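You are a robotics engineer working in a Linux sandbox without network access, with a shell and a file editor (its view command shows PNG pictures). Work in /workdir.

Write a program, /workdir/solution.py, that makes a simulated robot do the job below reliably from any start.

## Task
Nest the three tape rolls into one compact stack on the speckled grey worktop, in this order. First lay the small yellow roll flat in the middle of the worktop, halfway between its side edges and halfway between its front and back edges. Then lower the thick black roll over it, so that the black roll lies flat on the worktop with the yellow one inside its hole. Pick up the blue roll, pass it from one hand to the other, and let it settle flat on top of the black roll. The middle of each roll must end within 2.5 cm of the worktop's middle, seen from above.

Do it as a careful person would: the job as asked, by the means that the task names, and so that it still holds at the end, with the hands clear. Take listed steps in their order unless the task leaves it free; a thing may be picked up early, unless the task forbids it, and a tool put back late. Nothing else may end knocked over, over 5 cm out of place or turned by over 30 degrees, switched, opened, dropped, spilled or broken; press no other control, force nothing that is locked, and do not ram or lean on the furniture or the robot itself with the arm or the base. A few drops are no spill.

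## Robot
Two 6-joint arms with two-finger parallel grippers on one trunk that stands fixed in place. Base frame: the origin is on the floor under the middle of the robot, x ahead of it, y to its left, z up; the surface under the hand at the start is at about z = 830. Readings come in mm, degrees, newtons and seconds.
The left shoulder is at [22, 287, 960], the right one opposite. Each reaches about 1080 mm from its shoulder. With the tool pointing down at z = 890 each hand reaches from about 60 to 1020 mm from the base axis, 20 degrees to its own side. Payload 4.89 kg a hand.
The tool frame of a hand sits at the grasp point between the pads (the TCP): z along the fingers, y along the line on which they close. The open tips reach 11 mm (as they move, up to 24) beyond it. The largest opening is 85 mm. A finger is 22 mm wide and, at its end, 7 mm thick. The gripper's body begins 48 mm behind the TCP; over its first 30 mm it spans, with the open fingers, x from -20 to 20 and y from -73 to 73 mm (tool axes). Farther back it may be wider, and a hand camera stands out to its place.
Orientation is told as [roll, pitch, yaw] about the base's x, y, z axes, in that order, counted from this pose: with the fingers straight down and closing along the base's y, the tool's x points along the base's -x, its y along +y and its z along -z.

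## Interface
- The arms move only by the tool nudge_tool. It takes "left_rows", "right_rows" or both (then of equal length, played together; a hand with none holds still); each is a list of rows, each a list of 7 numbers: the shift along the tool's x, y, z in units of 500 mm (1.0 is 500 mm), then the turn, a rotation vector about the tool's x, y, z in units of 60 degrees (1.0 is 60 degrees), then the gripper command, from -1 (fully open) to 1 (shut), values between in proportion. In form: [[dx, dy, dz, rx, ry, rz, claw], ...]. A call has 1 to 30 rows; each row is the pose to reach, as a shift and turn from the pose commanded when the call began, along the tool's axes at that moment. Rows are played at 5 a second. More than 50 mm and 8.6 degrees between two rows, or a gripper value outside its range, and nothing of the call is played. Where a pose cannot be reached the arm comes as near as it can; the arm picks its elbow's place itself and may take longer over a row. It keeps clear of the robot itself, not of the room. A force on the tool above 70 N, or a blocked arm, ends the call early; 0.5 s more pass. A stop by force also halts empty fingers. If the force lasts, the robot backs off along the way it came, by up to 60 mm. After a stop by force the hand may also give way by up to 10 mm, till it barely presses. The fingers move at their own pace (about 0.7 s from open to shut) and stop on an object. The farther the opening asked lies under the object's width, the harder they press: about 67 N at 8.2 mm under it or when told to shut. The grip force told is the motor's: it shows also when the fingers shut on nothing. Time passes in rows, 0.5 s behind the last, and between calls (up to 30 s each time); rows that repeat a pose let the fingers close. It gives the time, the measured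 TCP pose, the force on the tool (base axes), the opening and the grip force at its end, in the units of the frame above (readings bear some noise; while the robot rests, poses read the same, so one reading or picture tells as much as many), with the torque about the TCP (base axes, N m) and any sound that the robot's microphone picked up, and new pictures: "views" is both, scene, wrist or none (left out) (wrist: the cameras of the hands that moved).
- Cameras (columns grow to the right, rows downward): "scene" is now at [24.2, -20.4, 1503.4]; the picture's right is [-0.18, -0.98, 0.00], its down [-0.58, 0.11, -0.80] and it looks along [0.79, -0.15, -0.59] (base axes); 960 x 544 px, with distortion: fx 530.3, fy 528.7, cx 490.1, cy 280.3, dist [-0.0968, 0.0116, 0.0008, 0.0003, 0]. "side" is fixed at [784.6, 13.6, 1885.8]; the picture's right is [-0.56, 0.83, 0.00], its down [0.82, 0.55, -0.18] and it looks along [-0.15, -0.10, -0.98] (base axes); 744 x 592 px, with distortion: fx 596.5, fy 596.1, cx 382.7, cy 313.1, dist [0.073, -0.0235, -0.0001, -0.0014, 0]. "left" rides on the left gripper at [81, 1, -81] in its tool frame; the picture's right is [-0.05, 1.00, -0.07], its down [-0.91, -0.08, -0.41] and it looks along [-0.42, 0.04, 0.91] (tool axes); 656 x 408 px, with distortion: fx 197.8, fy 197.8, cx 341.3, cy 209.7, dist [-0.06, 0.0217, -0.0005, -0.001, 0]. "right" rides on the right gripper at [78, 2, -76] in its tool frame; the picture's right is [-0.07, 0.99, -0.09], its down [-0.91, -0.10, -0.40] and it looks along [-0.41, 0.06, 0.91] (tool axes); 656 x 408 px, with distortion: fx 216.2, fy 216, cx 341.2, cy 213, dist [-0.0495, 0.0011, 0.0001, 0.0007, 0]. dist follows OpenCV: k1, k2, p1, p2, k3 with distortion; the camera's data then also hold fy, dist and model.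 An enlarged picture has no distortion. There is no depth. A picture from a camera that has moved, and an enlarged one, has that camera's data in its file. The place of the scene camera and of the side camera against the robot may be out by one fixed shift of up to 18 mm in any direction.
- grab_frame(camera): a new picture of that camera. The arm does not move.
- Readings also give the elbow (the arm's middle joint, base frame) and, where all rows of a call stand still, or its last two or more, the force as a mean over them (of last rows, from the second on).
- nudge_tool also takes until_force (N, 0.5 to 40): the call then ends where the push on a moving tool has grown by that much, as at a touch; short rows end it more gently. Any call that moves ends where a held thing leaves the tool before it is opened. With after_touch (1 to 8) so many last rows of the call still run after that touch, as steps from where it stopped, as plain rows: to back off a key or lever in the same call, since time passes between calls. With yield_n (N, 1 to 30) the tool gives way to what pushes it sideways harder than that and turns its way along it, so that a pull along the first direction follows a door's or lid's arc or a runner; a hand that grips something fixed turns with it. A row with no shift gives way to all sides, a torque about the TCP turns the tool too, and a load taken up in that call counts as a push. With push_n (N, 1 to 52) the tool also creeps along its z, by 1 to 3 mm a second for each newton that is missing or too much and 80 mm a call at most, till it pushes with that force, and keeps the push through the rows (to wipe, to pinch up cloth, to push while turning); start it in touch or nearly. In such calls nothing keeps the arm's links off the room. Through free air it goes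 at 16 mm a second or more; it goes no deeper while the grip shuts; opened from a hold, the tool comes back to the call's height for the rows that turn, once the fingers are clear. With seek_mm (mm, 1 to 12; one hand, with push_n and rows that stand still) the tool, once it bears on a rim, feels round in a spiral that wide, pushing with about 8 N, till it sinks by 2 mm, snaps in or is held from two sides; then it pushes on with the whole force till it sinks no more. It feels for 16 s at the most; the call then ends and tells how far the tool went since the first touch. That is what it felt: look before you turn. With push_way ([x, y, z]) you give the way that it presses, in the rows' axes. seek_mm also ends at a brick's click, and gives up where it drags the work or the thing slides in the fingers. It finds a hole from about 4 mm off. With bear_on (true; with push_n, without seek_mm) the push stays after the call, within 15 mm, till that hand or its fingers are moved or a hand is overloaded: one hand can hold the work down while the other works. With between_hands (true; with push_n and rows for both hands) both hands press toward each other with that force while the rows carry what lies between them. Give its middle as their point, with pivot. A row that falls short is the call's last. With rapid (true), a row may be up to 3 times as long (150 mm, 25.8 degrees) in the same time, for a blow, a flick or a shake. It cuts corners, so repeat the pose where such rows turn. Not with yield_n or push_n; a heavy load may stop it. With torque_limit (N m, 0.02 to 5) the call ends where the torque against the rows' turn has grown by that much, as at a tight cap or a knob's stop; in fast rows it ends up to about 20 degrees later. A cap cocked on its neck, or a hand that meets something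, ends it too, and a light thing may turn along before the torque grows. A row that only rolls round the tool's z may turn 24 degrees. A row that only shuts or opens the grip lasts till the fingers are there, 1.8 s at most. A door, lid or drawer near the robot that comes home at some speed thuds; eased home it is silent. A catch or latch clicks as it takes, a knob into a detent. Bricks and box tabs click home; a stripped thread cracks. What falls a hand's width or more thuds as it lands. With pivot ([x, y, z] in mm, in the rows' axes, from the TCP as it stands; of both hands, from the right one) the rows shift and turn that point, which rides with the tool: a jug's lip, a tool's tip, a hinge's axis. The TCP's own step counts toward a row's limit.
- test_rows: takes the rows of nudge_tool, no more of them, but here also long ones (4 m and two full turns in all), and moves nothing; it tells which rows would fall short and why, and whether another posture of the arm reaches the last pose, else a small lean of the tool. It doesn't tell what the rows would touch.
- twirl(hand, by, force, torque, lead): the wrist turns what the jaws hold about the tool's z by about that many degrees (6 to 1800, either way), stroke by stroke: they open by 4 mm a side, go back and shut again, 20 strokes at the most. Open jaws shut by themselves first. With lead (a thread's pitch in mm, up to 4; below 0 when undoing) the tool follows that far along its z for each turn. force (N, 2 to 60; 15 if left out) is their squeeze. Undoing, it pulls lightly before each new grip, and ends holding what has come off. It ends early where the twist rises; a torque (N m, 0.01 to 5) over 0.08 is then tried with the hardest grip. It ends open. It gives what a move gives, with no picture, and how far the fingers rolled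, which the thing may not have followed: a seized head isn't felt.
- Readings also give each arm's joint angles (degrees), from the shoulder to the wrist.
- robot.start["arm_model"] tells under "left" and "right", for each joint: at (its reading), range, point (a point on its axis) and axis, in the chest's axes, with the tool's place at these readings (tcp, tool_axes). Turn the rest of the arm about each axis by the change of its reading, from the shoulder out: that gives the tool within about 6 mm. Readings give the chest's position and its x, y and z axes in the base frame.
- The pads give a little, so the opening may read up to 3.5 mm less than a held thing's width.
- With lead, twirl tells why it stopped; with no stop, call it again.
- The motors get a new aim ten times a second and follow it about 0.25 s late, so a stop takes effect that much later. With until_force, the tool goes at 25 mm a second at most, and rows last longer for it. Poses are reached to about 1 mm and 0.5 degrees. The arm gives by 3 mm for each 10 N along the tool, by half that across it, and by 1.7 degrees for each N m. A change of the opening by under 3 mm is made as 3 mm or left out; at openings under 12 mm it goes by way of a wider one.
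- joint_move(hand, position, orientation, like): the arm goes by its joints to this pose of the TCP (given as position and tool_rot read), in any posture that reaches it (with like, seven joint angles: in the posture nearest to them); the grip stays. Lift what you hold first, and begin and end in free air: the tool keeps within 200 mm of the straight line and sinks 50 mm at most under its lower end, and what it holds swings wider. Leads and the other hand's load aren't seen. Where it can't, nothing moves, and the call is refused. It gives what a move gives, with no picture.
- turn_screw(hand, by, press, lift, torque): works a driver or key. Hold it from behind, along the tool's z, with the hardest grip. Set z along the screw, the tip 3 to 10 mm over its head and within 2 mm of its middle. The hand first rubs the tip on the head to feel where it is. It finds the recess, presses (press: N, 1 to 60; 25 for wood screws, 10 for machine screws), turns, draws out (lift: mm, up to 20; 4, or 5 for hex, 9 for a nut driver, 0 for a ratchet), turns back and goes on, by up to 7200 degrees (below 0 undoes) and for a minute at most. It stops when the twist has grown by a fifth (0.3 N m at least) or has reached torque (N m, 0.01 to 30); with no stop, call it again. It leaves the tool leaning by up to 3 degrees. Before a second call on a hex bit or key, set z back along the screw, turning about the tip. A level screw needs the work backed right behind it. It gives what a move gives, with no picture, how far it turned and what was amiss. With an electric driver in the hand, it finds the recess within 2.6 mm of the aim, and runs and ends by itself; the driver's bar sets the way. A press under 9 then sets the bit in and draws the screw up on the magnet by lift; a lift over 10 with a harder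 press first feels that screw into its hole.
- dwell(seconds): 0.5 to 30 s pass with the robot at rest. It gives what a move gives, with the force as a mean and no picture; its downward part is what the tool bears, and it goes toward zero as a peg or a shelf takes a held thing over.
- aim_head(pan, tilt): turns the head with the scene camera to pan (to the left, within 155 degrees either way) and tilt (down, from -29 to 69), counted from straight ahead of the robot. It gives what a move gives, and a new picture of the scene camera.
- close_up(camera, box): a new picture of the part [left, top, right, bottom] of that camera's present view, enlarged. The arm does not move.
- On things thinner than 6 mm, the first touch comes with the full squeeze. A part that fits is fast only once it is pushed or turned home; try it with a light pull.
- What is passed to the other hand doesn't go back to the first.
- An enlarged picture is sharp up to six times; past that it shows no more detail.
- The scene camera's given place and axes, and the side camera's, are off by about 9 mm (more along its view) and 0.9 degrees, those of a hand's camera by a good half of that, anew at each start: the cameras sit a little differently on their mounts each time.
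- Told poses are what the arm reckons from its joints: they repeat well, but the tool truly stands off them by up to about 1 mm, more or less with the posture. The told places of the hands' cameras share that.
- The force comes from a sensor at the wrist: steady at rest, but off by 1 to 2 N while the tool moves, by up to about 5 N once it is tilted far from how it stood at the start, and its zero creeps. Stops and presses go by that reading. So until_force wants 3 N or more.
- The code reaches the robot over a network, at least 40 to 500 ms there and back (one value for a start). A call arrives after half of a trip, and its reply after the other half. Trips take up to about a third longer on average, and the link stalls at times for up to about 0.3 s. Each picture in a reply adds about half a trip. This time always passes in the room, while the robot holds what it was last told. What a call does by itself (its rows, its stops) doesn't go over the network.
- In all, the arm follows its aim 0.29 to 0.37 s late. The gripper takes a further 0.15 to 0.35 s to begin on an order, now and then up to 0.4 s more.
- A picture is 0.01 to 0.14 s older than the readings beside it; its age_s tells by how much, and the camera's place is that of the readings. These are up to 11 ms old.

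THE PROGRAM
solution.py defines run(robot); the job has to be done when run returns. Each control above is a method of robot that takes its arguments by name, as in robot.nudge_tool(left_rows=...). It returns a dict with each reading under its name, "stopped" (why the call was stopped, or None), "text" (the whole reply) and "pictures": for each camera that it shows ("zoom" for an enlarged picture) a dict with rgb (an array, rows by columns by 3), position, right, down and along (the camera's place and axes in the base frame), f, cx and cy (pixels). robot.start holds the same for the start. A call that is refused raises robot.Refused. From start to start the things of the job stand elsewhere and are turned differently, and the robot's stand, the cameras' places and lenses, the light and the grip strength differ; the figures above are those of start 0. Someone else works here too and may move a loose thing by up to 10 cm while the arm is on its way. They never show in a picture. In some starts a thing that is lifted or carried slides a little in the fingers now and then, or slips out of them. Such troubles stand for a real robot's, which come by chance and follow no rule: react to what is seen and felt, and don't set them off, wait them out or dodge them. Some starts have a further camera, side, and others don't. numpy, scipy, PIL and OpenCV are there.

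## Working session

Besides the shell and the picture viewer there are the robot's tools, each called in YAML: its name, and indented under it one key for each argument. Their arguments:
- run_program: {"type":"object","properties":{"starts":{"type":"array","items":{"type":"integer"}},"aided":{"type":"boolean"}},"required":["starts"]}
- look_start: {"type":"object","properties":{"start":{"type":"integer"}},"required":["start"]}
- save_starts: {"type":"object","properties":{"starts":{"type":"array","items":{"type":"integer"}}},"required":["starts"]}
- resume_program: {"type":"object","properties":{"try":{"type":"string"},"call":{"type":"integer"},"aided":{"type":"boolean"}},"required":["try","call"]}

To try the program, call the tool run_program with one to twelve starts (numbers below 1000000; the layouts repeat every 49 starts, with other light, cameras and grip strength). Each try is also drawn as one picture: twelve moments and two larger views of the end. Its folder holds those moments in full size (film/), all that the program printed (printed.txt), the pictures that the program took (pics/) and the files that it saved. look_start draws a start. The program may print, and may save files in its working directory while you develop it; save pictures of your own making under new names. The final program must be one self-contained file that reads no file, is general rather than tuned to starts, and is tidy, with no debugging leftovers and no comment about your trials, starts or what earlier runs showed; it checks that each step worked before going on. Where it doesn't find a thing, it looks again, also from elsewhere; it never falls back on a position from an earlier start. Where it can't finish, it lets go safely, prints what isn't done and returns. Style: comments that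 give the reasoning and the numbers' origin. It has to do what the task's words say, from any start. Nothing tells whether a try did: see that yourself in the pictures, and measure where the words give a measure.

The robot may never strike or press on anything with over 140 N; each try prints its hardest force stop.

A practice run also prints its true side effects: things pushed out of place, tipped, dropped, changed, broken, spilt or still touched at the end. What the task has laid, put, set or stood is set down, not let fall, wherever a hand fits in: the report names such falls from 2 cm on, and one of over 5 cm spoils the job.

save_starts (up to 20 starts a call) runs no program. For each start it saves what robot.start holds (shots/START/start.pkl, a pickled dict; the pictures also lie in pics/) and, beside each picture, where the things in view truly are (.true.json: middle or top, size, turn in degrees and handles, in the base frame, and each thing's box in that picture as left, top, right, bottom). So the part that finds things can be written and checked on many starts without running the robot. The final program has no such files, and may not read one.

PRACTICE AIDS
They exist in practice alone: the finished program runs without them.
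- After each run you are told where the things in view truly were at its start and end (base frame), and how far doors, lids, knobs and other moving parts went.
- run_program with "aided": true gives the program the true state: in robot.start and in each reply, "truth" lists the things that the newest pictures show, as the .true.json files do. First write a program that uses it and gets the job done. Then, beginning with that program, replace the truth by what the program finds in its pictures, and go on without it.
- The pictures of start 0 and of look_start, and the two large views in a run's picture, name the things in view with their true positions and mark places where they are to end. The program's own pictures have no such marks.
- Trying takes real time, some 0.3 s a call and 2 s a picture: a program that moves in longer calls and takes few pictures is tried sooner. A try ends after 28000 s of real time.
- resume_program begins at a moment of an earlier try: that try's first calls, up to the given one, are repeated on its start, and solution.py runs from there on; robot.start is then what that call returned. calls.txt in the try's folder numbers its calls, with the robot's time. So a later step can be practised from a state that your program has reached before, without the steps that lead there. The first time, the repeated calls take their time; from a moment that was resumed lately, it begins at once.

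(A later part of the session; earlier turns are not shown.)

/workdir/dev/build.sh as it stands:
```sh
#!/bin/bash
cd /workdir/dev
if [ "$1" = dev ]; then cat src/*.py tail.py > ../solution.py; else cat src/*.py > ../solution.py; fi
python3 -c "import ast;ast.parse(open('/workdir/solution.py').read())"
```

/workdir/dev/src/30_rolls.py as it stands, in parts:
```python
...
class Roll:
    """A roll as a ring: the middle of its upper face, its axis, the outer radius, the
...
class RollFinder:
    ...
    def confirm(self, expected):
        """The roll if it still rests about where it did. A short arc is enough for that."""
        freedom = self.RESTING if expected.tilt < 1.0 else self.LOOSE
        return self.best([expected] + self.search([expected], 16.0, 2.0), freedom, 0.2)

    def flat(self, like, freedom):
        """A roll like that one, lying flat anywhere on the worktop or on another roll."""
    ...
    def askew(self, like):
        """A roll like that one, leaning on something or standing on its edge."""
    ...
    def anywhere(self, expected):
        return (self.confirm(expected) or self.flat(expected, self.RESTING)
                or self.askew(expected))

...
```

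```bash
cd /workdir/dev; cat src/30_rolls.py src/40_hand.py tail.py
```

```text
# ----------------------------------------------------------------- the rolls

class Roll:
    """A roll as a ring: the middle of its upper face, its axis, the outer radius, the
    radius at which the tape meets the cardboard core, and the height."""

    # The trade sizes of insulating, duct and masking tape. They only seed the search.
    USUAL = {"yellow": (30.0, 21.0, 19.0), "black": (57.0, 42.0, 48.0),
             "blue": (56.0, 42.0, 25.0)}
    CORE_WALL = 3.0

    def __init__(self, colour, top, size, axis=UP):
        self.colour = colour
        self.top, self.axis = np.array(top, float), unit(np.array(axis, float))
        self.size = np.array(size, float)
        self.radius, self.core, self.height = self.size
        self.hole = self.core - self.CORE_WALL
        self.pose = Pose(self.top, turn_onto(UP, self.axis))
        self.middle = self.top - self.axis * self.height / 2
        self.tilt = float(np.degrees(np.arccos(np.clip(self.axis[2], -1, 1))))
        self.lowest = (self.middle[2] - abs(self.axis[2]) * self.height / 2
                       - self.radius * np.hypot(*self.axis[:2]))

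    def __str__(self):
        return "%s roll at %s, tilted %.0f deg" % (self.colour, self.middle.round(1), self.tilt)

    def moved(self, pose):
        return Roll(self.colour, pose.carry(self.top), self.size, pose.axes @ self.axis)

    def lying(self, foot):
        """This roll lying flat with the middle of its lower face at `foot`."""
        return Roll(self.colour, foot + self.height * UP, self.size)

    def spokes(self, count):
        return toward(np.arange(count) * 360.0 / count) @ self.pose.axes.T

    def rim(self, radius, depth, count=48):
        return self.top + radius * self.spokes(count) - depth * self.axis

    def outline(self, margin=0.0):
        return np.vstack([self.rim(self.radius + margin, -margin / 2),
                          self.rim(self.radius + margin, self.height + margin / 2)])

    def skin(self):
        return np.vstack([self.rim(radius, depth) for radius in (self.hole, self.radius)
                          for depth in (0.0, self.height / 2, self.height)])

    def distances(self, points):
        """How far the points are from the ring; below 0 inside its material."""
        local = (points - self.middle) @ self.pose.axes
        radial = np.hypot(local[..., 0], local[..., 1])
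        across = np.maximum(radial - self.radius, self.hole - radial)
        along = np.abs(local[..., 2]) - self.height / 2
        return (np.hypot(np.maximum(across, 0), np.maximum(along, 0))
                + np.minimum(np.maximum(across, along), 0))

    def hides(self, lens, points):
        """For each point, whether the line of sight from `lens` grazes this roll."""
        back = unit(lens - points)
        nearest = ((self.middle - points) * back).sum(1, keepdims=True)
        steps = np.maximum(nearest + np.linspace(-1.1, 1.1, 50) * self.radius, 0.0)
        return self.distances(points[:, None] + steps[..., None] * back[:, None]).min(1) < 2.0

    def offset(self, roll):
        """How far the rim lies from that of another sighting of this roll, at the most."""
        return float(np.linalg.norm(self.middle - roll.middle)
                     + self.radius * np.linalg.norm(np.cross(self.axis, roll.axis)))

    def edges(self, lens, count):
        """Points on the borders of the tape as seen from `lens`, and for each the direction
        that leads off the tape: first the silhouette, then the circle round the core."""
        spokes = self.spokes(count)
        outer = self.top + self.radius * spokes
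        wall_shows = ((lens - outer) * spokes).sum(1) > 0
        outer = outer - np.outer(wall_shows, self.height * self.axis)
        return np.vstack([outer, self.top + self.core * spokes]), np.vstack([spokes, -spokes])


class RollFinder:
    """Finds the roll of one colour in one view: a coarse search by colour, then a fit of
    the ring's borders to the picture's edges."""

    SPOKES = 120
    GOOD = 0.75   # share of the visible border that edges must bear out; a true fit has 0.9
    # Expected errors of x, y, z (mm), the two tilts (radians) and the three sizes (mm).
    RESTING = (10, 10, 0, 0, 0, 0.3, 0.3, 0)
    UNSIZED = (10, 10, 0, 0, 0, 5, 5, 5)
    LOOSE = (8, 8, 4, 0.15, 0.15, 0, 0, 0)

    def __init__(self, view, colour, worktop, rolls=()):
        self.view, self.colour, self.worktop = view, colour, worktop
        self.others = [roll for roll in rolls if roll.colour != colour]
        # The worktop is the grey card that takes out each picture's exposure and cast.
        rgb = blur(view.rgb.astype(np.float32), 0.8)
        pixels = np.stack(np.meshgrid(*[np.arange(2, n - 2, 6) for n in view.size]), -1)
        on_top = view.sees(pixels) & (worktop.inside(view.on_level(pixels, worktop.z)) > 0)
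        colours = sample(rgb, pixels)[on_top] if on_top.sum() > 50 else rgb.reshape(-1, 3)
        neutral = np.ptp(colours, axis=1) < 0.3 * colours.max(1)
        colours = colours[neutral] if neutral.mean() > 0.2 else colours
        grey = np.median(colours[colours.sum(1) >= np.percentile(colours.sum(1), 30)], axis=0)
        red, green, blue = np.moveaxis(np.log((rgb + 12.0) / (grey + 12.0)), 2, 0)
        # `tone` rises from anything round the tape (core, worktop) onto the tape;
        # `tape` is that squeezed into 0..1 between typical values of the two.
        if colour == "blue":
            self.tone = blue - red
            self.tape = np.clip((self.tone - 0.15) / 0.25, 0, 1)
        elif colour == "yellow":
            self.tone = green - blue
            self.tape = np.clip((self.tone - 0.15) / 0.55, 0, 1)
        else:
            self.tone = -red
            self.tape = (np.clip((self.tone - 0.2) / 0.4, 0, 1)
                         * np.clip((0.3 - np.abs(red - blue)) / 0.15, 0, 1))

    def scores(self, roll, shifts):
        """For each shift of the roll: tape just inside its borders less tape just outside."""
        points, outward = roll.edges(self.view.pose.place - shifts.mean(0), 24)
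        step = 0.3 * (roll.radius - roll.core) * outward
        inner, outer = (self.view.project(points + s + shifts[:, None]) for s in (-step, step))
        seen = self.view.sees(inner) & self.view.sees(outer)
        contrast = (sample(self.tape, inner) - sample(self.tape, outer)) * seen
        return contrast.sum(1) / (seen.sum(1) + 8.0)

    def search(self, guesses, reach, step, keep=3):
        """The best few of the guesses, each shifted level by up to `reach`."""
        steps = np.arange(-(reach // step), reach // step + 1) * step
        shifts = np.array([(x, y, 0.0) for x in steps for y in steps])
        found = []
        for guess in guesses:
            scores = self.scores(guess, shifts)
            found.append((scores.max(), guess.moved(Pose(shifts[scores.argmax()], np.eye(3)))))
        found.sort(key=lambda pair: -pair[0])
        return [roll for score, roll in found[:keep] if score > 0.1]

    def edge_pixels(self, roll, reach):
        """The sharpest fall of the tone within `reach` mm of each border point. Gives the
        pixels, the borders' normals, which points are in view and which have an edge."""
        view = self.view
        points, outward = roll.edges(view.pose.place, self.SPOKES)
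        pixels = view.project(points)
        tangents = unit(view.project(points + np.cross(roll.axis, outward)) - pixels)
        normals = tangents[:, ::-1] * [1, -1]
        normals *= np.sign(((view.project(points + outward) - pixels) * normals).sum(1))[:, None]
        span = max(int(reach / view.pixel_size(roll.top)), 2) + 2
        lines = pixels[:, None] + np.arange(-span, span + 1)[:, None] * normals[:, None]
        tone = sample(self.tone, lines)
        fall = tone[:, :-2] - tone[:, 2:]
        best = fall[:, 1:-1].argmax(1) + 1
        before, peak, after = (fall[np.arange(len(best)), best + k] for k in (-1, 0, 1))
        offsets = best + 1 - span + peak_offset(before, peak, after)
        in_view = view.sees(lines).all(1)
        for cover in self.others:
            in_view &= ~cover.hides(view.pose.place, points)
        has_edge = in_view & (peak > 0.06) & (peak >= before) & (peak >= after)
        return pixels + offsets[:, None] * normals, normals, in_view, has_edge

    def fit(self, guess, freedom, least_seen):
        """The ring that fits the edges best, and the share of its visible border that they
        bear out, marked down if under `least_seen` of the border is visible. `freedom`
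        holds the expected errors of the guess; a 0 keeps that figure as it is."""
        freedom = np.asarray(freedom, float)
        free = freedom > 0
        scale = self.view.pixel_size(guess.top)
        noise = max(0.25, 0.5 * scale)

        def ring(x):
            change = np.zeros(8)
            change[free] = x * freedom[free]
            size = guess.size + change[5:]
            axis = unit(guess.pose.axes @ [change[3], change[4], 1.0])
            return Roll(self.colour, guess.top + change[:3] + change[7] * axis, size, axis)

        def gaps(x):
            points, _ = ring(x).edges(self.view.pose.place, self.SPOKES)
            return ((self.view.project(points) - pixels) * normals).sum(1) * scale

        x = np.zeros(free.sum())
        for reach in (7.0, 4.0, 2.5, 2.0):
            pixels, normals, in_view, has_edge = self.edge_pixels(ring(x), reach)
            if has_edge.sum() < 20:
                return guess, 0.0
            x = least_squares(lambda x: np.r_[gaps(x)[has_edge], x * noise], x,
                              loss="cauchy", f_scale=noise * reach / 2, max_nfev=25).x
        borne_out = (has_edge / (1 + (gaps(x) / (3 * noise)) ** 4)).sum()
        return ring(x), borne_out / max(in_view.sum(), least_seen * len(in_view))

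    def best(self, guesses, freedom, least_seen=0.4):
        """The best fit from these guesses, or None if the edges bear none of them out."""
        roll, share = max((self.fit(guess, freedom, least_seen) for guess in guesses),
                          key=lambda pair: pair[1], default=(None, 0.0))
        return roll if share > self.GOOD else None

    def confirm(self, expected):
        """The roll if it still rests about where it did. A short arc is enough for that."""
        freedom = self.RESTING if expected.tilt < 1.0 else self.LOOSE
        return self.best([expected] + self.search([expected], 16.0, 2.0), freedom, 0.2)

    def flat(self, like, freedom):
        """A roll like that one, lying flat anywhere on the worktop or on another roll."""
        steps = np.arange(-400.0, 401.0, 100.0)
        feet = self.worktop.middle + box(steps, steps, (0.0,))
        feet = feet[self.worktop.inside(feet) > -60.0]
        guesses = self.search([like.lying(foot) for foot in feet], 52.0, 4.0)
        guesses += self.search([like.lying(roll.top) for roll in self.others], 52.0, 4.0, 1)
        return self.best(guesses, freedom)

    def askew(self, like):
        """A roll like that one, leaning on something or standing on its edge."""
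        view = self.view
        pixels = np.stack(np.meshgrid(*[np.arange(n) for n in view.size]), -1)
        points = view.on_level(pixels, self.worktop.z + like.height)
        tape = (self.tape * view.open * (self.worktop.inside(points) > 0)).astype(np.float32)
        mass = blur(tape, 0.6 * like.radius / view.pixel_size(self.worktop.middle))
        guesses = []
        for _ in range(2):
            spot = points[np.unravel_index(mass.argmax(), mass.shape)]
            mass[np.linalg.norm(points - spot, axis=2) < 2 * like.radius] = 0.0
            for tilt, way in itertools.product((12, 24, 36, 50, 65, 90), range(0, 360, 15)):
                axis = turn(np.radians(tilt) * toward(float(way))) @ UP
                roll = Roll(self.colour, spot, like.size, axis)
                if axis @ (view.pose.place - spot) > 0:
                    drop = (self.worktop.z - roll.lowest) * UP
                    guesses.append(roll.moved(Pose(drop, np.eye(3))))
        return self.best(self.search(guesses, 60.0, 4.0, 10), self.LOOSE)

    def anywhere(self, expected):
        return (self.confirm(expected) or self.flat(expected, self.RESTING)
                or self.askew(expected))

    def gripped(self, expected, tool):
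        """The roll in the fingers of the hand at `tool`. Between the pads it can only have
        slid in their plane, or swung about the line on which they close."""
        roll = self.best([expected], self.LOOSE)
        if roll is None:
            swings = np.radians(np.arange(-48, 49, 8))
            pivot = 10.0 * UP
            guesses = []
            for swing, sink in itertools.product(swings, (-6.0, 0.0, 6.0, 12.0)):
                swung = turn([0.0, swing, 0.0])
                slide = tool @ Pose(pivot - swung @ pivot, swung) @ tool.inverse()
                guesses.append(expected.moved(slide.shifted(-sink * UP)))
            roll = self.best(self.search(guesses, 20.0, 2.0, 6), self.LOOSE)
        return roll


# ------------------------------------------------------- the hands and the arms

FULL_OPENING = 85.0
FINGER_HALF_WIDTH = 11.0


def finger_advance(gap):
    """How far the tips stand out beyond their place when fully open. They ride on links
    57 mm long, which gives the told 11 mm (open) to 24 mm (shut) beyond the TCP."""
    return np.sqrt(57.1 ** 2 - (min(gap, FULL_OPENING) / 2 - 4.9) ** 2) - 43.0


def tip_length(gap):
    return 10.5 + finger_advance(gap)


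def box(xs, ys, zs):
    return np.array(list(itertools.product(xs, ys, zs)), float)


def hand_bodies(gap, lens=None):
    """The hand as convex bodies in its tool frame: the told sizes, filled in from pictures
    of the gripper. With `lens` (the camera's place) the camera is among them."""
    y, z = gap / 2, finger_advance(gap)
    shut = 1 - gap / FULL_OPENING
    pad = box((-FINGER_HALF_WIDTH, FINGER_HALF_WIDTH), (y, y + 7.5), (z - 27, z + 10.5))
    linkage = np.vstack([box((-9, 9), (y + 1, y + 11), (z - 26, z - 9)),
                         box((-14, 14), (y + 2, y + 31), (z - 45, z - 33)),
                         box((-14, 14), (69 - 7 * shut,), (24 * shut - 94, 24 * shut - 81)),
                         box((-20, 20), (7, 20), (-84, -70))])
    circle = toward(np.arange(0.0, 360.0, 30.0)) * 45.0
    bodies = [pad, linkage, pad * [1, -1, 1], linkage * [1, -1, 1],
              box((-18, 18), (-38, 38), (-90, -62)),
              np.vstack([circle - 88 * UP, circle - 300 * UP]),
              box((-63, -35), (-21, 21), (-117, -71))]
    if lens is not None:
        bodies += [box((-14, 22), (-15, 15), (-28, 8)) + lens,
                   np.vstack([box((40,), (-6, 6), (-122, -104)),
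                              box((0,), (-6, 6), (-20, -4)) + lens])]
    return bodies


def skin(bodies):
    """Points about 6 mm apart along all edges and diagonals of the bodies."""
    lines = [np.linspace(a, b, int(np.linalg.norm(a - b) / 6) + 2)
             for body in bodies for a, b in itertools.combinations(body, 2)]
    points = np.vstack(bodies + lines)
    # Far up the wrist nothing comes close, so fewer points do.
    cell = np.where(points[:, 2:] > -30, 3.0, np.where(points[:, 2:] > -125, 8.0, 25.0))
    _, first = np.unique(np.c_[np.round(points / cell), cell], axis=0, return_index=True)
    return points[first]


class Arm:
    """Kinematics of one arm, to tell beforehand what it can reach and where its links go."""

    ELBOW, WRIST_BEND = 2, 4
    LINK_RADIUS = 55.0
    # The working posture: elbow up as at the start, the camera rolled round to the top.
    READY = (10.0, 30.0, 70.0, 120.0, 80.0, 130.0)

    def __init__(self, start, hand):
        model = start["arm_model"][hand]
        chest = Pose(start["chest position"], np.array(start["chest axes"]).T)
        self.joints = [i for i, axis in enumerate(model["axis"]) if np.any(axis)]
        self.at, self.range, points, axes = (
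            np.array(model[key], float)[self.joints] for key in ("at", "range", "point", "axis"))
        self.points, self.axes = chest.carry(points), unit(axes @ chest.axes.T)
        self.tool = chest @ Pose(model["tcp"], np.array(model["tool_axes"]).T)
        self.shoulder = self.points[0]

    def forward(self, angles):
        """The tool's pose, and a point and the axis of each joint."""
        chain, points, axes = Pose(np.zeros(3), np.eye(3)), [], []
        for point, axis, angle in zip(self.points, self.axes, np.radians(angles - self.at)):
            points.append(chain.carry(point))
            axes.append(chain.axes @ axis)
            turned = turn(axis * angle)
            chain = chain @ Pose(point - turned @ point, turned)
        return chain @ self.tool, np.array(points), np.array(axes)

    def solve(self, pose, least_bend=14.0):
        """Joint angles for a pose in the working posture, or None if the elbow would be
        bent by less than `least_bend` or a joint would come near its end. A bend of 14
        degrees leaves 6 mm of reach, which is what the arm's model may be off by."""
        angles = np.array(self.READY)
        for _ in range(30):
            tool, points, axes = self.forward(angles)
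            # A radian counts as 200 mm, about the hand's length.
            error = np.r_[pose.place - tool.place, 200 * turn_vector(pose.axes @ tool.axes.T)]
            if np.linalg.norm(error) < 0.5:
                break
            jacobian = np.r_[np.cross(axes, tool.place - points).T, 200 * axes.T]
            step = np.degrees(np.linalg.solve(jacobian.T @ jacobian + 25 * np.eye(6),
                                              jacobian.T @ error))
            angles += step * min(1.0, 25 / np.abs(step).max())
            angles[self.ELBOW] = max(angles[self.ELBOW], 4.0)
        else:
            return None
        in_range = np.all((angles > self.range[:, 0] + 3) & (angles < self.range[:, 1] - 3))
        # The wrist is singular where its middle joint reads 0 or 180.
        wrist_bent = 25 < abs(angles[self.WRIST_BEND]) < 155
        return angles if in_range and wrist_bent and angles[self.ELBOW] >= least_bend else None

    def links(self, angles):
        """The middle line of the forearm and the wrist, as pairs of points. The forearm
        runs in the elbow's plane, and the wrist's housings stand out 20 mm past it."""
        tool, points, _ = self.forward(angles)
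        elbow, wrist, bend, flange = points[self.ELBOW:]
        stub = wrist + 20 * unit(wrist - bend)
        return np.array([(elbow, wrist), (stub, bend), (bend, flange - 100 * tool.axes[:, 2])])




# ---- dev only: logging against the truth
import pickle, time, traceback
_N={'yellow':'insulating tape','black':'duct tape','blue':'masking tape'}
class _Spy:
    def __init__(s,r): s._r=r; s.start=r.start; s.Refused=r.Refused; s.T={}; s.n=0; s.upd(r.start,'start')
    def upd(s,r,name):
        for t in r.get('truth',[]): s.T[t['name']]=t
        if r.get('stopped'): print('   #%d STOP'%s.n,r['stopped'][:110],r.get('left_contact_force'),r.get('right_contact_force'))
    def __getattr__(s,name):
        f=getattr(s._r,name)
        def g(**k):
            s.n+=1; r=f(**k); s.upd(r,name); return r
        return g
_LOG=[]
def _wrap(cls,name,show):
    f=getattr(cls,name)
    def g(self,*a,**k):
        t=time.process_time(); r=f(self,*a,**k); show(self,a,r,time.process_time()-t); return r
    setattr(cls,name,g)
def run(robot):
    np.set_printoptions(precision=1,suppress=True)
    spy=_Spy(robot)
    def fit(s,a,r,t): s.q=max(getattr(s,'q',0),r[1])
    _wrap(RollFinder,'fit',fit)
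    for nm in ('confirm','flat','askew','gripped'):
        def show(s,a,r,t,nm=nm):
            T=spy.T.get(_N[s.colour]); e=''
            if T: e='true %s t%d'%(T['centre'],T['tilt'])+(' ERR %s %.1f'%(r.middle-T['centre'],r.tilt-T['tilt']) if r else '')
            print('   #%d %s %s %s q%.2f'%(spy.n,nm,s.view.camera,s.colour,getattr(s,'q',0)),'None' if r is None else '%s t%.1f %s'%(r.middle,r.tilt,r.size),e,'%.1fs'%t); s.q=0
            _LOG.append(dict(n=spy.n,kind=nm,colour=s.colour,view=dict(s.view.__dict__,told=s.view.told.__dict__,pose=s.view.pose.__dict__),exp=(a[0].top,a[0].size,a[0].axis),tool=a[1].__dict__ if nm=='gripped' else None,
                 others=[(o.colour,o.top,o.size,o.axis) for o in s.others],res=r and (r.top,r.size,r.axis),T=T,w={k:getattr(s.worktop,k) for k in ('z','middle','axes','half')}))
        _wrap(RollFinder,nm,show)
    _wrap(Planner,'picking',lambda s,a,r,t:print('   picking',a[0],a[1].colour,r and '%.1f side %d lean %d head %.0f'%(r[0],r[2].side,r[2].lean,r[3]),'%.1fs'%t))
    _wrap(Planner,'meeting',lambda s,a,r,t:print('   meeting',r[0].place,r[0].angles(),'side %d lean %d head %.0f'%(r[1].side,r[1].lean,r[2]),'%.1fs'%t))
    _wrap(Job,'laying_pose',lambda s,a,r,t:print('   laying',a[0],r.place,r.angles(),'%.1fs'%t))
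    _wrap(Job,'shut_on',lambda s,a,r,t:print('   #%d shut'%spy.n,a[0],a[1].colour,'gap %.1f exp %.1f'%(s.body.gap(a[0]),a[2].gap),s.body.readings[a[0]+'_contact_force'],s.body.readings[a[0]+'_torque']))
    try: Job(spy).run()
    except Exception: print(traceback.format_exc())
    pickle.dump(_LOG,open('L.pkl','wb'))
    print('\n'.join(['.']*3))
```

```bash
cd /workdir/dev; cat src/20_worktop.py src/25_worktop.py; ls /workdir /workdir/runs
```

```text
# ------------------------------------------------- calibration on the speckle

class Chart:
    """A square, level grid onto which pictures are drawn as if seen from above."""

    def __init__(self, middle, half_width, cell):
        steps = np.arange(-half_width, half_width, cell)
        x, y = np.meshgrid(steps, steps)
        self.points = np.stack([x, y, np.zeros_like(x)], -1) + middle
        self.cell = cell

    def place(self, cells):
        """The base-frame points of (column, row) positions."""
        cells = np.asarray(cells, float)
        return self.points[0, 0] + np.concatenate([cells * self.cell, 0 * cells[..., :1]], -1)

    def speckle(self, view):
        """The view's fine pattern on this grid, and where the view covers it. The grains
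        are 2 to 3 mm wide; the clip keeps an object's edge from outweighing them."""
        pixels = view.project(self.points)
        grey = sample(view.log_grey(), pixels)
        pattern = blur(grey, 1.0 / self.cell) - blur(grey, 3.5 / self.cell)
        return np.clip(pattern, -0.1, 0.1), view.sees(pixels)


def speckled_region(view):
    """Outline (pixels) of the largest finely patterned region. The median over a window
    ignores lone edges, so walls, shelves and their outlines all count as smooth."""
    grey = view.log_grey()
    grain = np.abs(blur(grey, 0.8) - blur(grey, 2.0))
    grain = cv2.medianBlur(np.clip(grain * 4000, 0, 255).astype(np.uint8), 21) * view.open
    _, mask = cv2.threshold(grain, 0, 1, cv2.THRESH_OTSU)
    mask = cv2.morphologyEx(mask, cv2.MORPH_OPEN,
                            cv2.getStructuringElement(cv2.MORPH_ELLIPSE, (19, 19)))
    outlines, _ = cv2.findContours(mask, cv2.RETR_EXTERNAL, cv2.CHAIN_APPROX_SIMPLE)
    largest = max(outlines, key=cv2.contourArea, default=None)
    if largest is None or cv2.contourArea(largest) < 0.03 * mask.size:
        return None
    return cv2.convexHull(largest)[:, 0].astype(float)


def match_speckle(view, overview, z, slack, stride=35.0):
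    """Pixels of a hand's view and of the head's overview that show the same spots of the
    worktop, which is taken to be at height z. `slack` (mm) is how far to search."""
    chart = Chart(at_height(view.pose.place, z), 260.0 + slack, 1.25)
    near, covered = chart.speckle(view)
    far, _ = chart.speckle(overview)
    half, search = 20, int(slack / chart.cell)
    edge = half + search
    spots = range(edge, len(near) - edge, int(stride / chart.cell))
    pairs = []
    for row, col in itertools.product(spots, spots):
        patch = np.s_[row - half:row + half + 1, col - half:col + half + 1]
        if not covered[patch].all() or near[patch].std() < 0.004:
            continue
        window = far[row - edge:row + edge + 1, col - edge:col + edge + 1]
        score = cv2.matchTemplate(window, near[patch], cv2.TM_CCOEFF_NORMED)
        r, c = np.unravel_index(score.argmax(), score.shape)
        # A 50 mm patch holds some 200 grains: chance correlations stay under 0.3.
        if score[r, c] > 0.5 and 0 < r < 2 * search and 0 < c < 2 * search:
            pairs.append([col, row, col + c - search + peak_offset(*score[r, c - 1:c + 2]),
                          row + r - search + peak_offset(*score[r - 1:r + 2, c])])
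    if len(pairs) < 6:
        return np.zeros((0, 2)), np.zeros((0, 2))
    pairs = np.array(pairs)
    # Spots of one plane agree on one homography; those on things that stand on it do not.
    _, agree = cv2.findHomography(pairs[:, :2], pairs[:, 2:], cv2.RANSAC, 0.8)
    pairs = pairs[agree.ravel() > 0]
    return view.project(chart.place(pairs[:, :2])), overview.project(chart.place(pairs[:, 2:]))


class Calibration:
    """The cameras' mounting errors and the worktop's height. The arms' poses are good to
    a millimetre, so views of the same grains from several poses give all of these away."""

    # Expected errors in mm and radians, from the robot's description.
    SPREAD = {"scene": np.repeat([10.0, 0.016], 3), "left": np.repeat([5.0, 0.009], 3),
              "right": np.repeat([5.0, 0.009], 3)}
    POSE_SPREAD = np.repeat([0.4, 0.001], 3)
    MATCH_SPREAD = 0.3

    def __init__(self, overview):
        self.overview = overview
        self.errors = {camera: np.zeros(6) for camera in self.SPREAD}
        self.z = None
        self.matches = []

    def apply(self, view):
        return view.corrected(self.errors[view.camera])

    def count(self, camera):
        return sum(view.camera == camera for view, _, _ in self.matches)

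    def add(self, view):
        """Take in one more view from a hand; tells whether it showed enough worktop."""
        def matched(z, slack, stride=35.0):
            return match_speckle(self.apply(view), self.apply(self.overview), z, slack, stride)

        z = self.z
        if z is None:
            # The patterns only match at about the right scale, that is, the right height.
            heights = view.pose.place[2] - np.geomspace(200.0, 650.0, 26)
            z = max(heights, key=lambda height: len(matched(height, 90.0, 50.0)[0]))
        near, far = matched(z, 90.0 if self.z is None else 25.0)
        if len(near) < 12:
            return False
        self.z = z
        self.matches.append((view, near, far))
        self.solve()
        # With the charts now laid exactly over each other, more spots match, and better.
        near, far = matched(self.z, 5.0, 25.0)
        if len(near) >= 12:
            self.matches[-1] = (view, near, far)
            self.solve()
        return True

    def solve(self):
        """Least squares over z, the mounting errors and a small error of each arm pose,
        the errors counted in their expected spreads."""
        def errors_of(x):
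            return {camera: x[1 + 6 * i:7 + 6 * i] * spread
                    for i, (camera, spread) in enumerate(self.SPREAD.items())}

        def misfit(x):
            errors, z = errors_of(x), self.z + x[0]
            overview = self.overview.corrected(errors["scene"])
            parts = [x[1:]]
            for (view, near, far), wobble in zip(self.matches, x[19:].reshape(-1, 6)):
                view = view.corrected(errors[view.camera] + wobble * self.POSE_SPREAD)
                gap = view.on_level(near, z) - overview.on_level(far, z)
                parts.append(gap[:, :2].ravel() / self.MATCH_SPREAD)
            return np.concatenate(parts)

        x = least_squares(misfit, np.zeros(19 + 6 * len(self.matches)), method="lm").x
        self.errors, self.z = errors_of(x), self.z + x[0]


# --------------------------------------------------------------- the worktop

class Worktop:
    """The worktop's rectangle, and what stands on it besides the rolls.

    Only spots that truly lie in the top face look alike from the head and from a hand.
    That tells the top from the slab's speckled sides and from the walls of like colour,
    and it shows even a clear jug as a hole in the pattern."""

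    ALIKE = 0.65      # correlation: bare worktop gives over 0.9, anything else under 0.4
    TALLEST = 150.0   # how tall a thing is taken to be where no camera sees over it

    def __init__(self, calibration, rough_middle):
        self.z = calibration.z
        self.chart = Chart(at_height(rough_middle, self.z), 560.0, 1.25)
        views = [calibration.apply(view) for view, _, _ in calibration.matches]
        self.patterns = [(view.pose.place, *self.chart.speckle(view)) for view in views]
        overview = calibration.apply(calibration.overview)
        self.fit(np.max(self.likeness(overview), axis=0) > self.ALIKE)
        self.sharpen(views + [overview])

    def likeness(self, overview):
        """For each hand view, its local correlation with the overview."""
        window = 5.0 / self.chart.cell
        far, _ = self.chart.speckle(overview)
        far_power = blur(far * far, window)
        return [blur(far * near * covered, window)
                / np.sqrt(far_power * blur(near * near, window) + 1e-10)
                for _, near, covered in self.patterns]

    def fit(self, bare):
        """Each edge is the line at which the bare area ends most abruptly."""
        labels, _ = ndimage.label(ndimage.binary_opening(bare, iterations=5))
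        if not labels.any():
            raise Setback("the worktop's pattern can't be made out")
        points = self.chart.points[labels == np.bincount(labels[labels > 0]).argmax()]

        def edges(direction):
            along = points @ toward(direction)
            first = along.min() - 20.0
            counts = np.bincount((along - first).astype(int), minlength=int(np.ptp(along)) + 40)
            slope = ndimage.gaussian_filter1d(counts.astype(float), 3.0, order=1)
            return np.ptp(slope), first + slope.argmax() + 0.5, first + slope.argmin() + 0.5

        yaw = max(np.arange(0.0, 90.0, 0.5), key=lambda a: edges(a)[0] + edges(a + 90)[0])
        limits = np.array([edges(yaw)[1:], edges(yaw + 90)[1:]])
        self.axes = toward(np.array([yaw, yaw + 90]))
        self.middle = limits.mean(1) @ self.axes + self.z * UP
        self.half = (limits[:, 1] - limits[:, 0]) / 2
        # How much of the rectangle is seen bare, and how much bare top lies outside it.
        self.filled = len(points) * self.chart.cell ** 2 / (4 * self.half.prod())
        self.spilled = float(np.mean(self.inside(points) < -8.0))

    def sharpen(self, views):
        """The correlation's window smears the outline by up to 15 mm. The edge itself is
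        the step in brightness that falls on the same line in all views."""
        offsets = np.arange(-22.0, 12.0)
        lengthwise = np.linspace(-0.9, 0.9, 240)[:, None, None]
        greys = [view.log_grey() for view in views]
        for k, sign in itertools.product((0, 1), (-1, 1)):
            outward = sign * self.axes[k]
            points = (self.middle + lengthwise * self.half[1 - k] * self.axes[1 - k]
                      + (self.half[k] + offsets[:, None]) * outward)
            votes = np.zeros(len(offsets))
            for view, grey in zip(views, greys):
                pixels = view.project(points)
                # In 8 stretches with one vote each, as things hide parts of the edge.
                stretches = sample(grey, pixels).reshape(8, -1, len(offsets)).mean(1)
                seen = view.sees(pixels).reshape(8, -1).all(1)
                steps = np.gradient(stretches[seen], axis=1) ** 2
                votes += (steps / (steps.sum(1, keepdims=True) + 1e-4)).sum(0)
            if votes.any():
                offset = offsets[ndimage.gaussian_filter1d(votes, 1.5).argmax()]
                self.middle = self.middle + outward * offset / 2
                self.half[k] += offset / 2

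    def inside(self, points):
        """How far within the edges the points lie, seen from above."""
        return (self.half - np.abs((points - self.middle) @ self.axes.T)).min(-1)

    def beyond(self, points):
        """How far past the two edges that face away from the robot the points lie."""
        away = np.sign(self.axes @ self.middle)
        return ((points - self.middle) @ self.axes.T * away - self.half).max(-1)

    def corners(self, margin):
        signs = np.array([[1, 1], [1, -1], [-1, -1], [-1, 1]])
        return self.middle + signs * (self.half + margin) @ self.axes

    def clutter(self, overview, rolls):
        """A height map of the other things: each spot that the head doesn't see bare is
        filled up to where some camera's line of sight to bare worktop passes over it."""
        step = 4
        thin = np.s_[::step, ::step]
        cell, points = step * self.chart.cell, self.chart.points[thin]
        bare = [likeness[thin] > self.ALIKE for likeness in self.likeness(overview)]
        bare.append(np.any(bare, axis=0))
        lenses = [lens for lens, _, _ in self.patterns] + [overview.pose.place]
        pattern, covered = self.chart.speckle(
            overview.without([roll.outline(8.0) for roll in rolls]))
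        on_top = covered[thin] & (self.inside(points) > 8.0)
        # Worktop that merely was hidden from the hands is still grainy; things are not.
        grain = cv2.medianBlur((np.abs(pattern) * 2500).astype(np.uint8), 13)[thin]
        doubtful = on_top & ~bare[-1]
        smooth = doubtful & (grain < 0.6 * np.median(grain[bare[-1] & on_top]))
        smooth = ndimage.binary_opening(smooth, np.ones((2, 2)))
        standing = doubtful & ndimage.binary_dilation(smooth, iterations=6)
        heights = np.zeros(standing.shape)
        for height in np.arange(cell, self.TALLEST + 1, cell):
            heights[standing] = height
            for lens, seen_bare in zip(lenses, bare):
                rays = points[standing] + height * UP - lens
                ground = lens + rays * (self.z - lens[2]) / rays[:, 2:]
                cells = ((ground - points[0, 0]) / cell).T[1::-1]
                standing[standing] = ~ndimage.map_coordinates(seen_bare, cells, order=0)
        return Clutter(points[0, 0], cell, heights)


class Clutter:
    """Distances to a height map. A handle or spout stands out over bare worktop and is
    not in the map, so the tall things are kept apart and given a wider berth."""

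    WIDE = 36.0   # half the width from which a thing may be a vessel, however low it seems

    def __init__(self, corner, cell, heights):
        self.corner, self.cell = corner, cell
        # Lines of sight pass through a clear vessel, so whatever is wide counts as tall.
        wide = ndimage.distance_transform_edt(ndimage.binary_fill_holes(heights)) * cell > self.WIDE
        tall = ndimage.binary_opening(heights > 70.0, iterations=3)
        if wide.any():
            tall |= ndimage.distance_transform_edt(~wide) * cell <= self.WIDE
        # The correlation's window eats into each thing's outline; that is given back here.
        tall = ndimage.binary_dilation(tall, iterations=2)
        self.heights = np.maximum(ndimage.grey_dilation(heights, 3), tall * Worktop.TALLEST)
        solid = np.arange(0.0, 240.0, cell)[:, None, None] < self.heights
        self.fields = [ndimage.distance_transform_edt(~part) * cell if part.any() else None
                       for part in (solid, solid & tall)]

    def distances(self, points):
        """The least distance of the points to anything, and to anything tall."""
        cells = ((points - self.corner) / self.cell).T[::-1]
        cells[0] = np.maximum(cells[0], 0.0)
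        return [1e3 if field is None else
                float(ndimage.map_coordinates(field, cells, order=0, cval=1e3).min())
                for field in self.fields]


/workdir:
dev
pics
runs
shots
solution.py
start0

/workdir/runs:
003_start0
004_start0
005_start1
005_start17
005_start25
005_start32
005_start35
005_start6
005_start8
005_start9
006_start25
007_start1
```

```bash
cd /workdir/dev; cat ../runs/007_start1/printed.txt | cut -c1-200 | head -90; nproc
```

```text
worktop: middle [946.9  35.9 927.8], size [642. 621.]
   #35 flat scene blue q1.00 [630.7 -31.9 941. ] t0.0 [59.8 44.8 26.5] true [630.0, -32.0, 941.0] t0 ERR [ 0.7  0.1 -0. ] 0.0 0.3s
   #36 flat scene black q1.00 [889.3 304.5 953.4] t0.0 [61.4 44.7 51.3] true [889.0, 305.0, 954.0] t0 ERR [ 0.3 -0.5 -0.6] 0.0 0.4s
   #37 flat scene yellow q1.00 [856.7 130.7 938. ] t0.0 [33.5 22.8 20.5] true [856.0, 131.0, 938.0] t0 ERR [ 0.7 -0.3  0. ] 0.0 0.3s
   picking left yellow 0.3 side 0 lean 25 head -23 0.2s
   picking right yellow 1.5 side 0 lean 30 head 38 0.3s
   #41 confirm left yellow q0.99 [856.6 130.6 938.1] t0.0 [34.  22.4 20.8] true [856.0, 131.0, 938.0] t0 ERR [ 0.6 -0.4  0.1] 0.0 0.0s
   #49 confirm left yellow q0.99 [856.7 130.7 938.1] t0.0 [34.  22.4 20.8] true [856.0, 131.0, 938.0] t0 ERR [ 0.7 -0.3  0.1] 0.0 0.0s
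   #50 shut left yellow gap 66.3 exp 68.0 [-0.8, -1.1, 1.8] [0.16, -0.07, 0.1]
   #54 gripped left yellow q0.99 [857.1 130.3 979.7] t0.9 [34.  22.4 20.8] true [856.0, 131.0, 979.0] t0 ERR [ 1.1 -0.7  0.7] 0.9 0.0s
   laying left [943.   37.7 951. ] [-26.4  24.    0.2] 0.1s
   #58 gripped left yellow q1.00 [946.3  36.4 952.3] t0.3 [34.  22.4 20.8] true [946.0, 37.0, 953.0] t1 ERR [ 0.3 -0.6 -0.7] -0.7 0.0s
   #64 STOP stopped in row 9 (left hand): the force on the tool changed by as much as was asked; the commanded pose now li [-1.5, -1.2, 1.2] [0.6, 0.5, -0.8]
   #68 confirm scene blue q1.00 [630.6 -31.9 941.1] t0.0 [59.6 44.8 26.7] true [630.0, -32.0, 941.0] t0 ERR [0.6 0.1 0.1] 0.0 0.1s
   #68 confirm scene black q1.00 [889.  304.4 953.5] t0.0 [61.3 44.7 51.5] true [889.0, 305.0, 954.0] t0 ERR [ 0.  -0.6 -0.5] 0.0 0.1s
   #68 confirm scene yellow q1.00 [946.7  36.2 938.1] t0.0 [33.3 22.8 20.8] true [947.0, 36.0, 938.0] t0 ERR [-0.3  0.2  0.1] 0.0 0.0s
   picking left black 3.4 side 1 lean 25 head -11 0.7s
   picking right black None 1.0s
   #71 confirm left black q0.96 [889.6 304.4 953.5] t0.0 [61.5 44.2 51.5] true [889.0, 305.0, 954.0] t0 ERR [ 0.6 -0.6 -0.5] 0.0 0.0s
   #76 confirm left black q0.94 [889.4 304.6 953.5] t0.0 [61.4 44.2 51.5] true [889.0, 305.0, 954.0] t0 ERR [ 0.4 -0.4 -0.5] 0.0 0.0s
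   #77 shut left black gap 22.4 exp 22.6 [-1.4, -1.3, 0.8] [0.02, -0.36, 0.07]
   #81 gripped left black q1.00 [890.  303.8 995.1] t0.4 [61.5 44.2 51.5] true [890.0, 304.0, 995.0] t0 ERR [ 0.  -0.2  0.1] 0.4 0.0s
   laying left [906.8   5.8 981.2] [-48.4  25.2   0. ] 0.0s
   #85 gripped left black q0.96 [879.6 111.5 987.6] t0.3 [61.5 44.2 51.5] true [880.0, 112.0, 988.0] t1 ERR [-0.4 -0.5 -0.4] -0.7 0.0s
   #87 confirm left yellow q0.98 [946.4  36.  938.1] t0.0 [33.9 22.4 20.8] true [947.0, 36.0, 938.0] t0 ERR [-0.6 -0.   0.1] 0.0 0.0s
   laying left [906.5   5.6 981.2] [-48.4  25.2   0.1] 0.0s
   #91 gripped left black q0.98 [946.2  35.4 988.5] t0.1 [61.5 44.2 51.5] true [946.0, 36.0, 989.0] t0 ERR [ 0.2 -0.6 -0.5] 0.1 0.0s
   #94 STOP stopped in row 10 (left hand): the force on the tool changed by as much as was asked; the commanded pose now l [-0.2, 0.2, -0.4] [0.3, -0.1, 0.1]
   #98 confirm scene blue q1.00 [630.5 -31.9 941.1] t0.0 [59.6 44.8 26.7] true [630.0, -32.0, 941.0] t0 ERR [0.5 0.1 0.1] 0.0 0.0s
   #98 confirm scene black q1.00 [946.1  36.6 953.5] t0.0 [61.3 44.8 51.5] true [946.0, 37.0, 954.0] t0 ERR [ 0.1 -0.4 -0.5] 0.0 0.1s
   #98 confirm scene yellow q1.00 [947.2  36.5 938.1] t0.0 [34.8 22.4 20.8] true [947.0, 36.0, 938.0] t0 ERR [0.2 0.5 0.1] 0.0 0.1s
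   picking left blue 0.0 side 1 lean 30 head -41 0.1s
   picking right blue 0.0 side 1 lean 30 head 37 0.0s
   #101 confirm right blue q0.00 None true [693.0, -58.0, 941.0] t0 0.0s
setback: the blue roll is no longer where it was
   #105 confirm scene blue q0.00 None true [693.0, -58.0, 941.0] t0 0.0s
   #105 flat scene blue q1.00 [693.3 -57.8 941.1] t0.0 [59.6 44.8 26.7] true [693.0, -58.0, 941.0] t0 ERR [0.3 0.2 0.1] 0.0 0.4s
   #105 confirm scene black q1.00 [946.1  36.5 953.5] t0.0 [61.3 44.8 51.5] true [946.0, 37.0, 954.0] t0 ERR [ 0.1 -0.5 -0.5] 0.0 0.0s
   #105 confirm scene yellow q0.98 [947.   36.5 938.1] t0.0 [34.8 22.5 20.8] true [947.0, 36.0, 938.0] t0 ERR [0.  0.5 0.1] 0.0 0.0s
   picking left blue 0.0 side -1 lean 30 head -49 0.0s
   picking right blue 0.0 side 1 lean 30 head 33 0.0s
   #108 confirm right blue q0.95 [693.4 -57.3 941.1] t0.0 [60.1 44.3 26.7] true [693.0, -58.0, 941.0] t0 ERR [0.4 0.7 0.1] 0.0 0.1s
   #116 confirm right blue q0.94 [693.5 -57.6 941.1] t0.0 [60.3 44.5 26.7] true [693.0, -58.0, 941.0] t0 ERR [0.5 0.4 0.1] 0.0 0.1s
   #117 shut right blue gap 21.1 exp 21.0 [-1.5, -0.8, 0.1] [0.02, -0.25, -0.01]
   #121 gripped right blue q0.98 [693.3 -58.  982.6] t0.4 [60.1 44.3 26.7] true [693.0, -58.0, 983.0] t0 ERR [ 0.3 -0.  -0.4] 0.4 0.0s
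   meeting [ 790.8  -86.5 1002.3] [70.  30.2  0.2] side 1 lean 45 head -70 0.8s
   #125 gripped right blue q0.98 [746.9 -63.9 986.4] t0.3 [60.1 44.3 26.7] true [747.0, -64.0, 987.0] t0 ERR [-0.1  0.1 -0.6] 0.3 0.0s
   #129 gripped left blue q0.99 [746.5 -64.5 986.4] t0.5 [60.1 44.3 26.7] true [747.0, -64.0, 987.0] t0 ERR [-0.5 -0.5 -0.6] 0.5 0.0s
   #134 shut left blue gap 22.8 exp 23.5 [-0.9, -0.8, 2.5] [0.18, 0.41, -0.46]
   #140 gripped left blue q0.99 [747.3 -63.4 986.2] t1.3 [60.1 44.3 26.7] true [747.0, -63.0, 987.0] t1 ERR [ 0.3 -0.4 -0.8] 0.3 0.0s
   laying left [ 911.6    0.9 1007.1] [-35.4  45.8  -0.5] 0.0s
   #144 gripped left blue q0.98 [ 864.7   94.5 1007.4] t0.7 [60.1 44.3 26.7] true [864.0, 95.0, 1008.0] t1 ERR [ 0.7 -0.5 -0.6] -0.3 0.0s
   #146 confirm left black q0.99 [945.9  36.7 953.5] t0.0 [61.4 44.2 51.5] true [946.0, 37.0, 954.0] t0 ERR [-0.1 -0.3 -0.5] 0.0 0.0s
   laying left [ 911.6    0.7 1006.5] [-35.4  45.8  -0.1] 0.0s
   #150 gripped left blue q0.99 [ 946.4   36.9 1006. ] t0.4 [60.1 44.3 26.7] true [946.0, 37.0, 1007.0] t1 ERR [ 0.4 -0.1 -1. ] -0.6 0.0s
   #155 STOP stopped in row 10 (left hand): the force on the tool changed by as much as was asked; the commanded pose now l [0.0, -1.6, 1.8] [0.4, 0.4, 0.1]
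   #159 confirm scene blue q1.00 [945.4  36.5 992.6] t0.0 [59.7 45.  26.7] true [945.0, 37.0, 993.0] t0 ERR [ 0.4 -0.5 -0.4] 0.0 0.0s
   #159 confirm scene black q1.00 [946.7  36.5 953.5] t0.0 [61.5 44.2 51.5] true [946.0, 37.0, 954.0] t0 ERR [ 0.7 -0.5 -0.5] 0.0 0.0s
   #159 confirm scene yellow q0.00 None true [947.0, 36.0, 938.0] t0 0.0s
   #159 flat scene yellow q0.00 None true [947.0, 36.0, 938.0] t0 0.3s
   #159 askew scene yellow q0.00 None true [947.0, 36.0, 938.0] t0 1.3s
   #159 confirm scene yellow q0.00 None true [947.0, 36.0, 938.0] t0 0.0s
   #159 flat scene yellow q0.00 None true [947.0, 36.0, 938.0] t0 0.3s
   #159 askew scene yellow q0.00 None true [947.0, 36.0, 938.0] t0 1.3s
   #162 confirm left yellow q0.97 [946.9  36.  938.1] t0.0 [35.5 22.4 20.8] true [947.0, 36.0, 938.0] t0 ERR [-0.1 -0.   0.1] 0.0 0.1s
done; off the middle by 2 mm (blue), 1 mm (black), 0 mm (yellow)
.
.
.
2
```

```bash
cd /workdir/dev; python3 - <<'E'
p='src/30_rolls.py'
s=open(p).read()
s=s.replace('''    def anywhere(self, expected):
        return (self.confirm(expected) or self.flat(expected, self.RESTING)
                or self.askew(expected))
''','''    def anywhere(self, expected):
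        """The roll however it lies now. It may be partly hidden, so it keeps its sizes."""
        roll = self.confirm(expected) or self.flat(expected, self.RESTING) or self.askew(expected)
        return roll and Roll(self.colour, roll.top, expected.size, roll.axis)
''')
open(p,'w').write(s)
E
./build.sh dev
```

```text
(no output)
```

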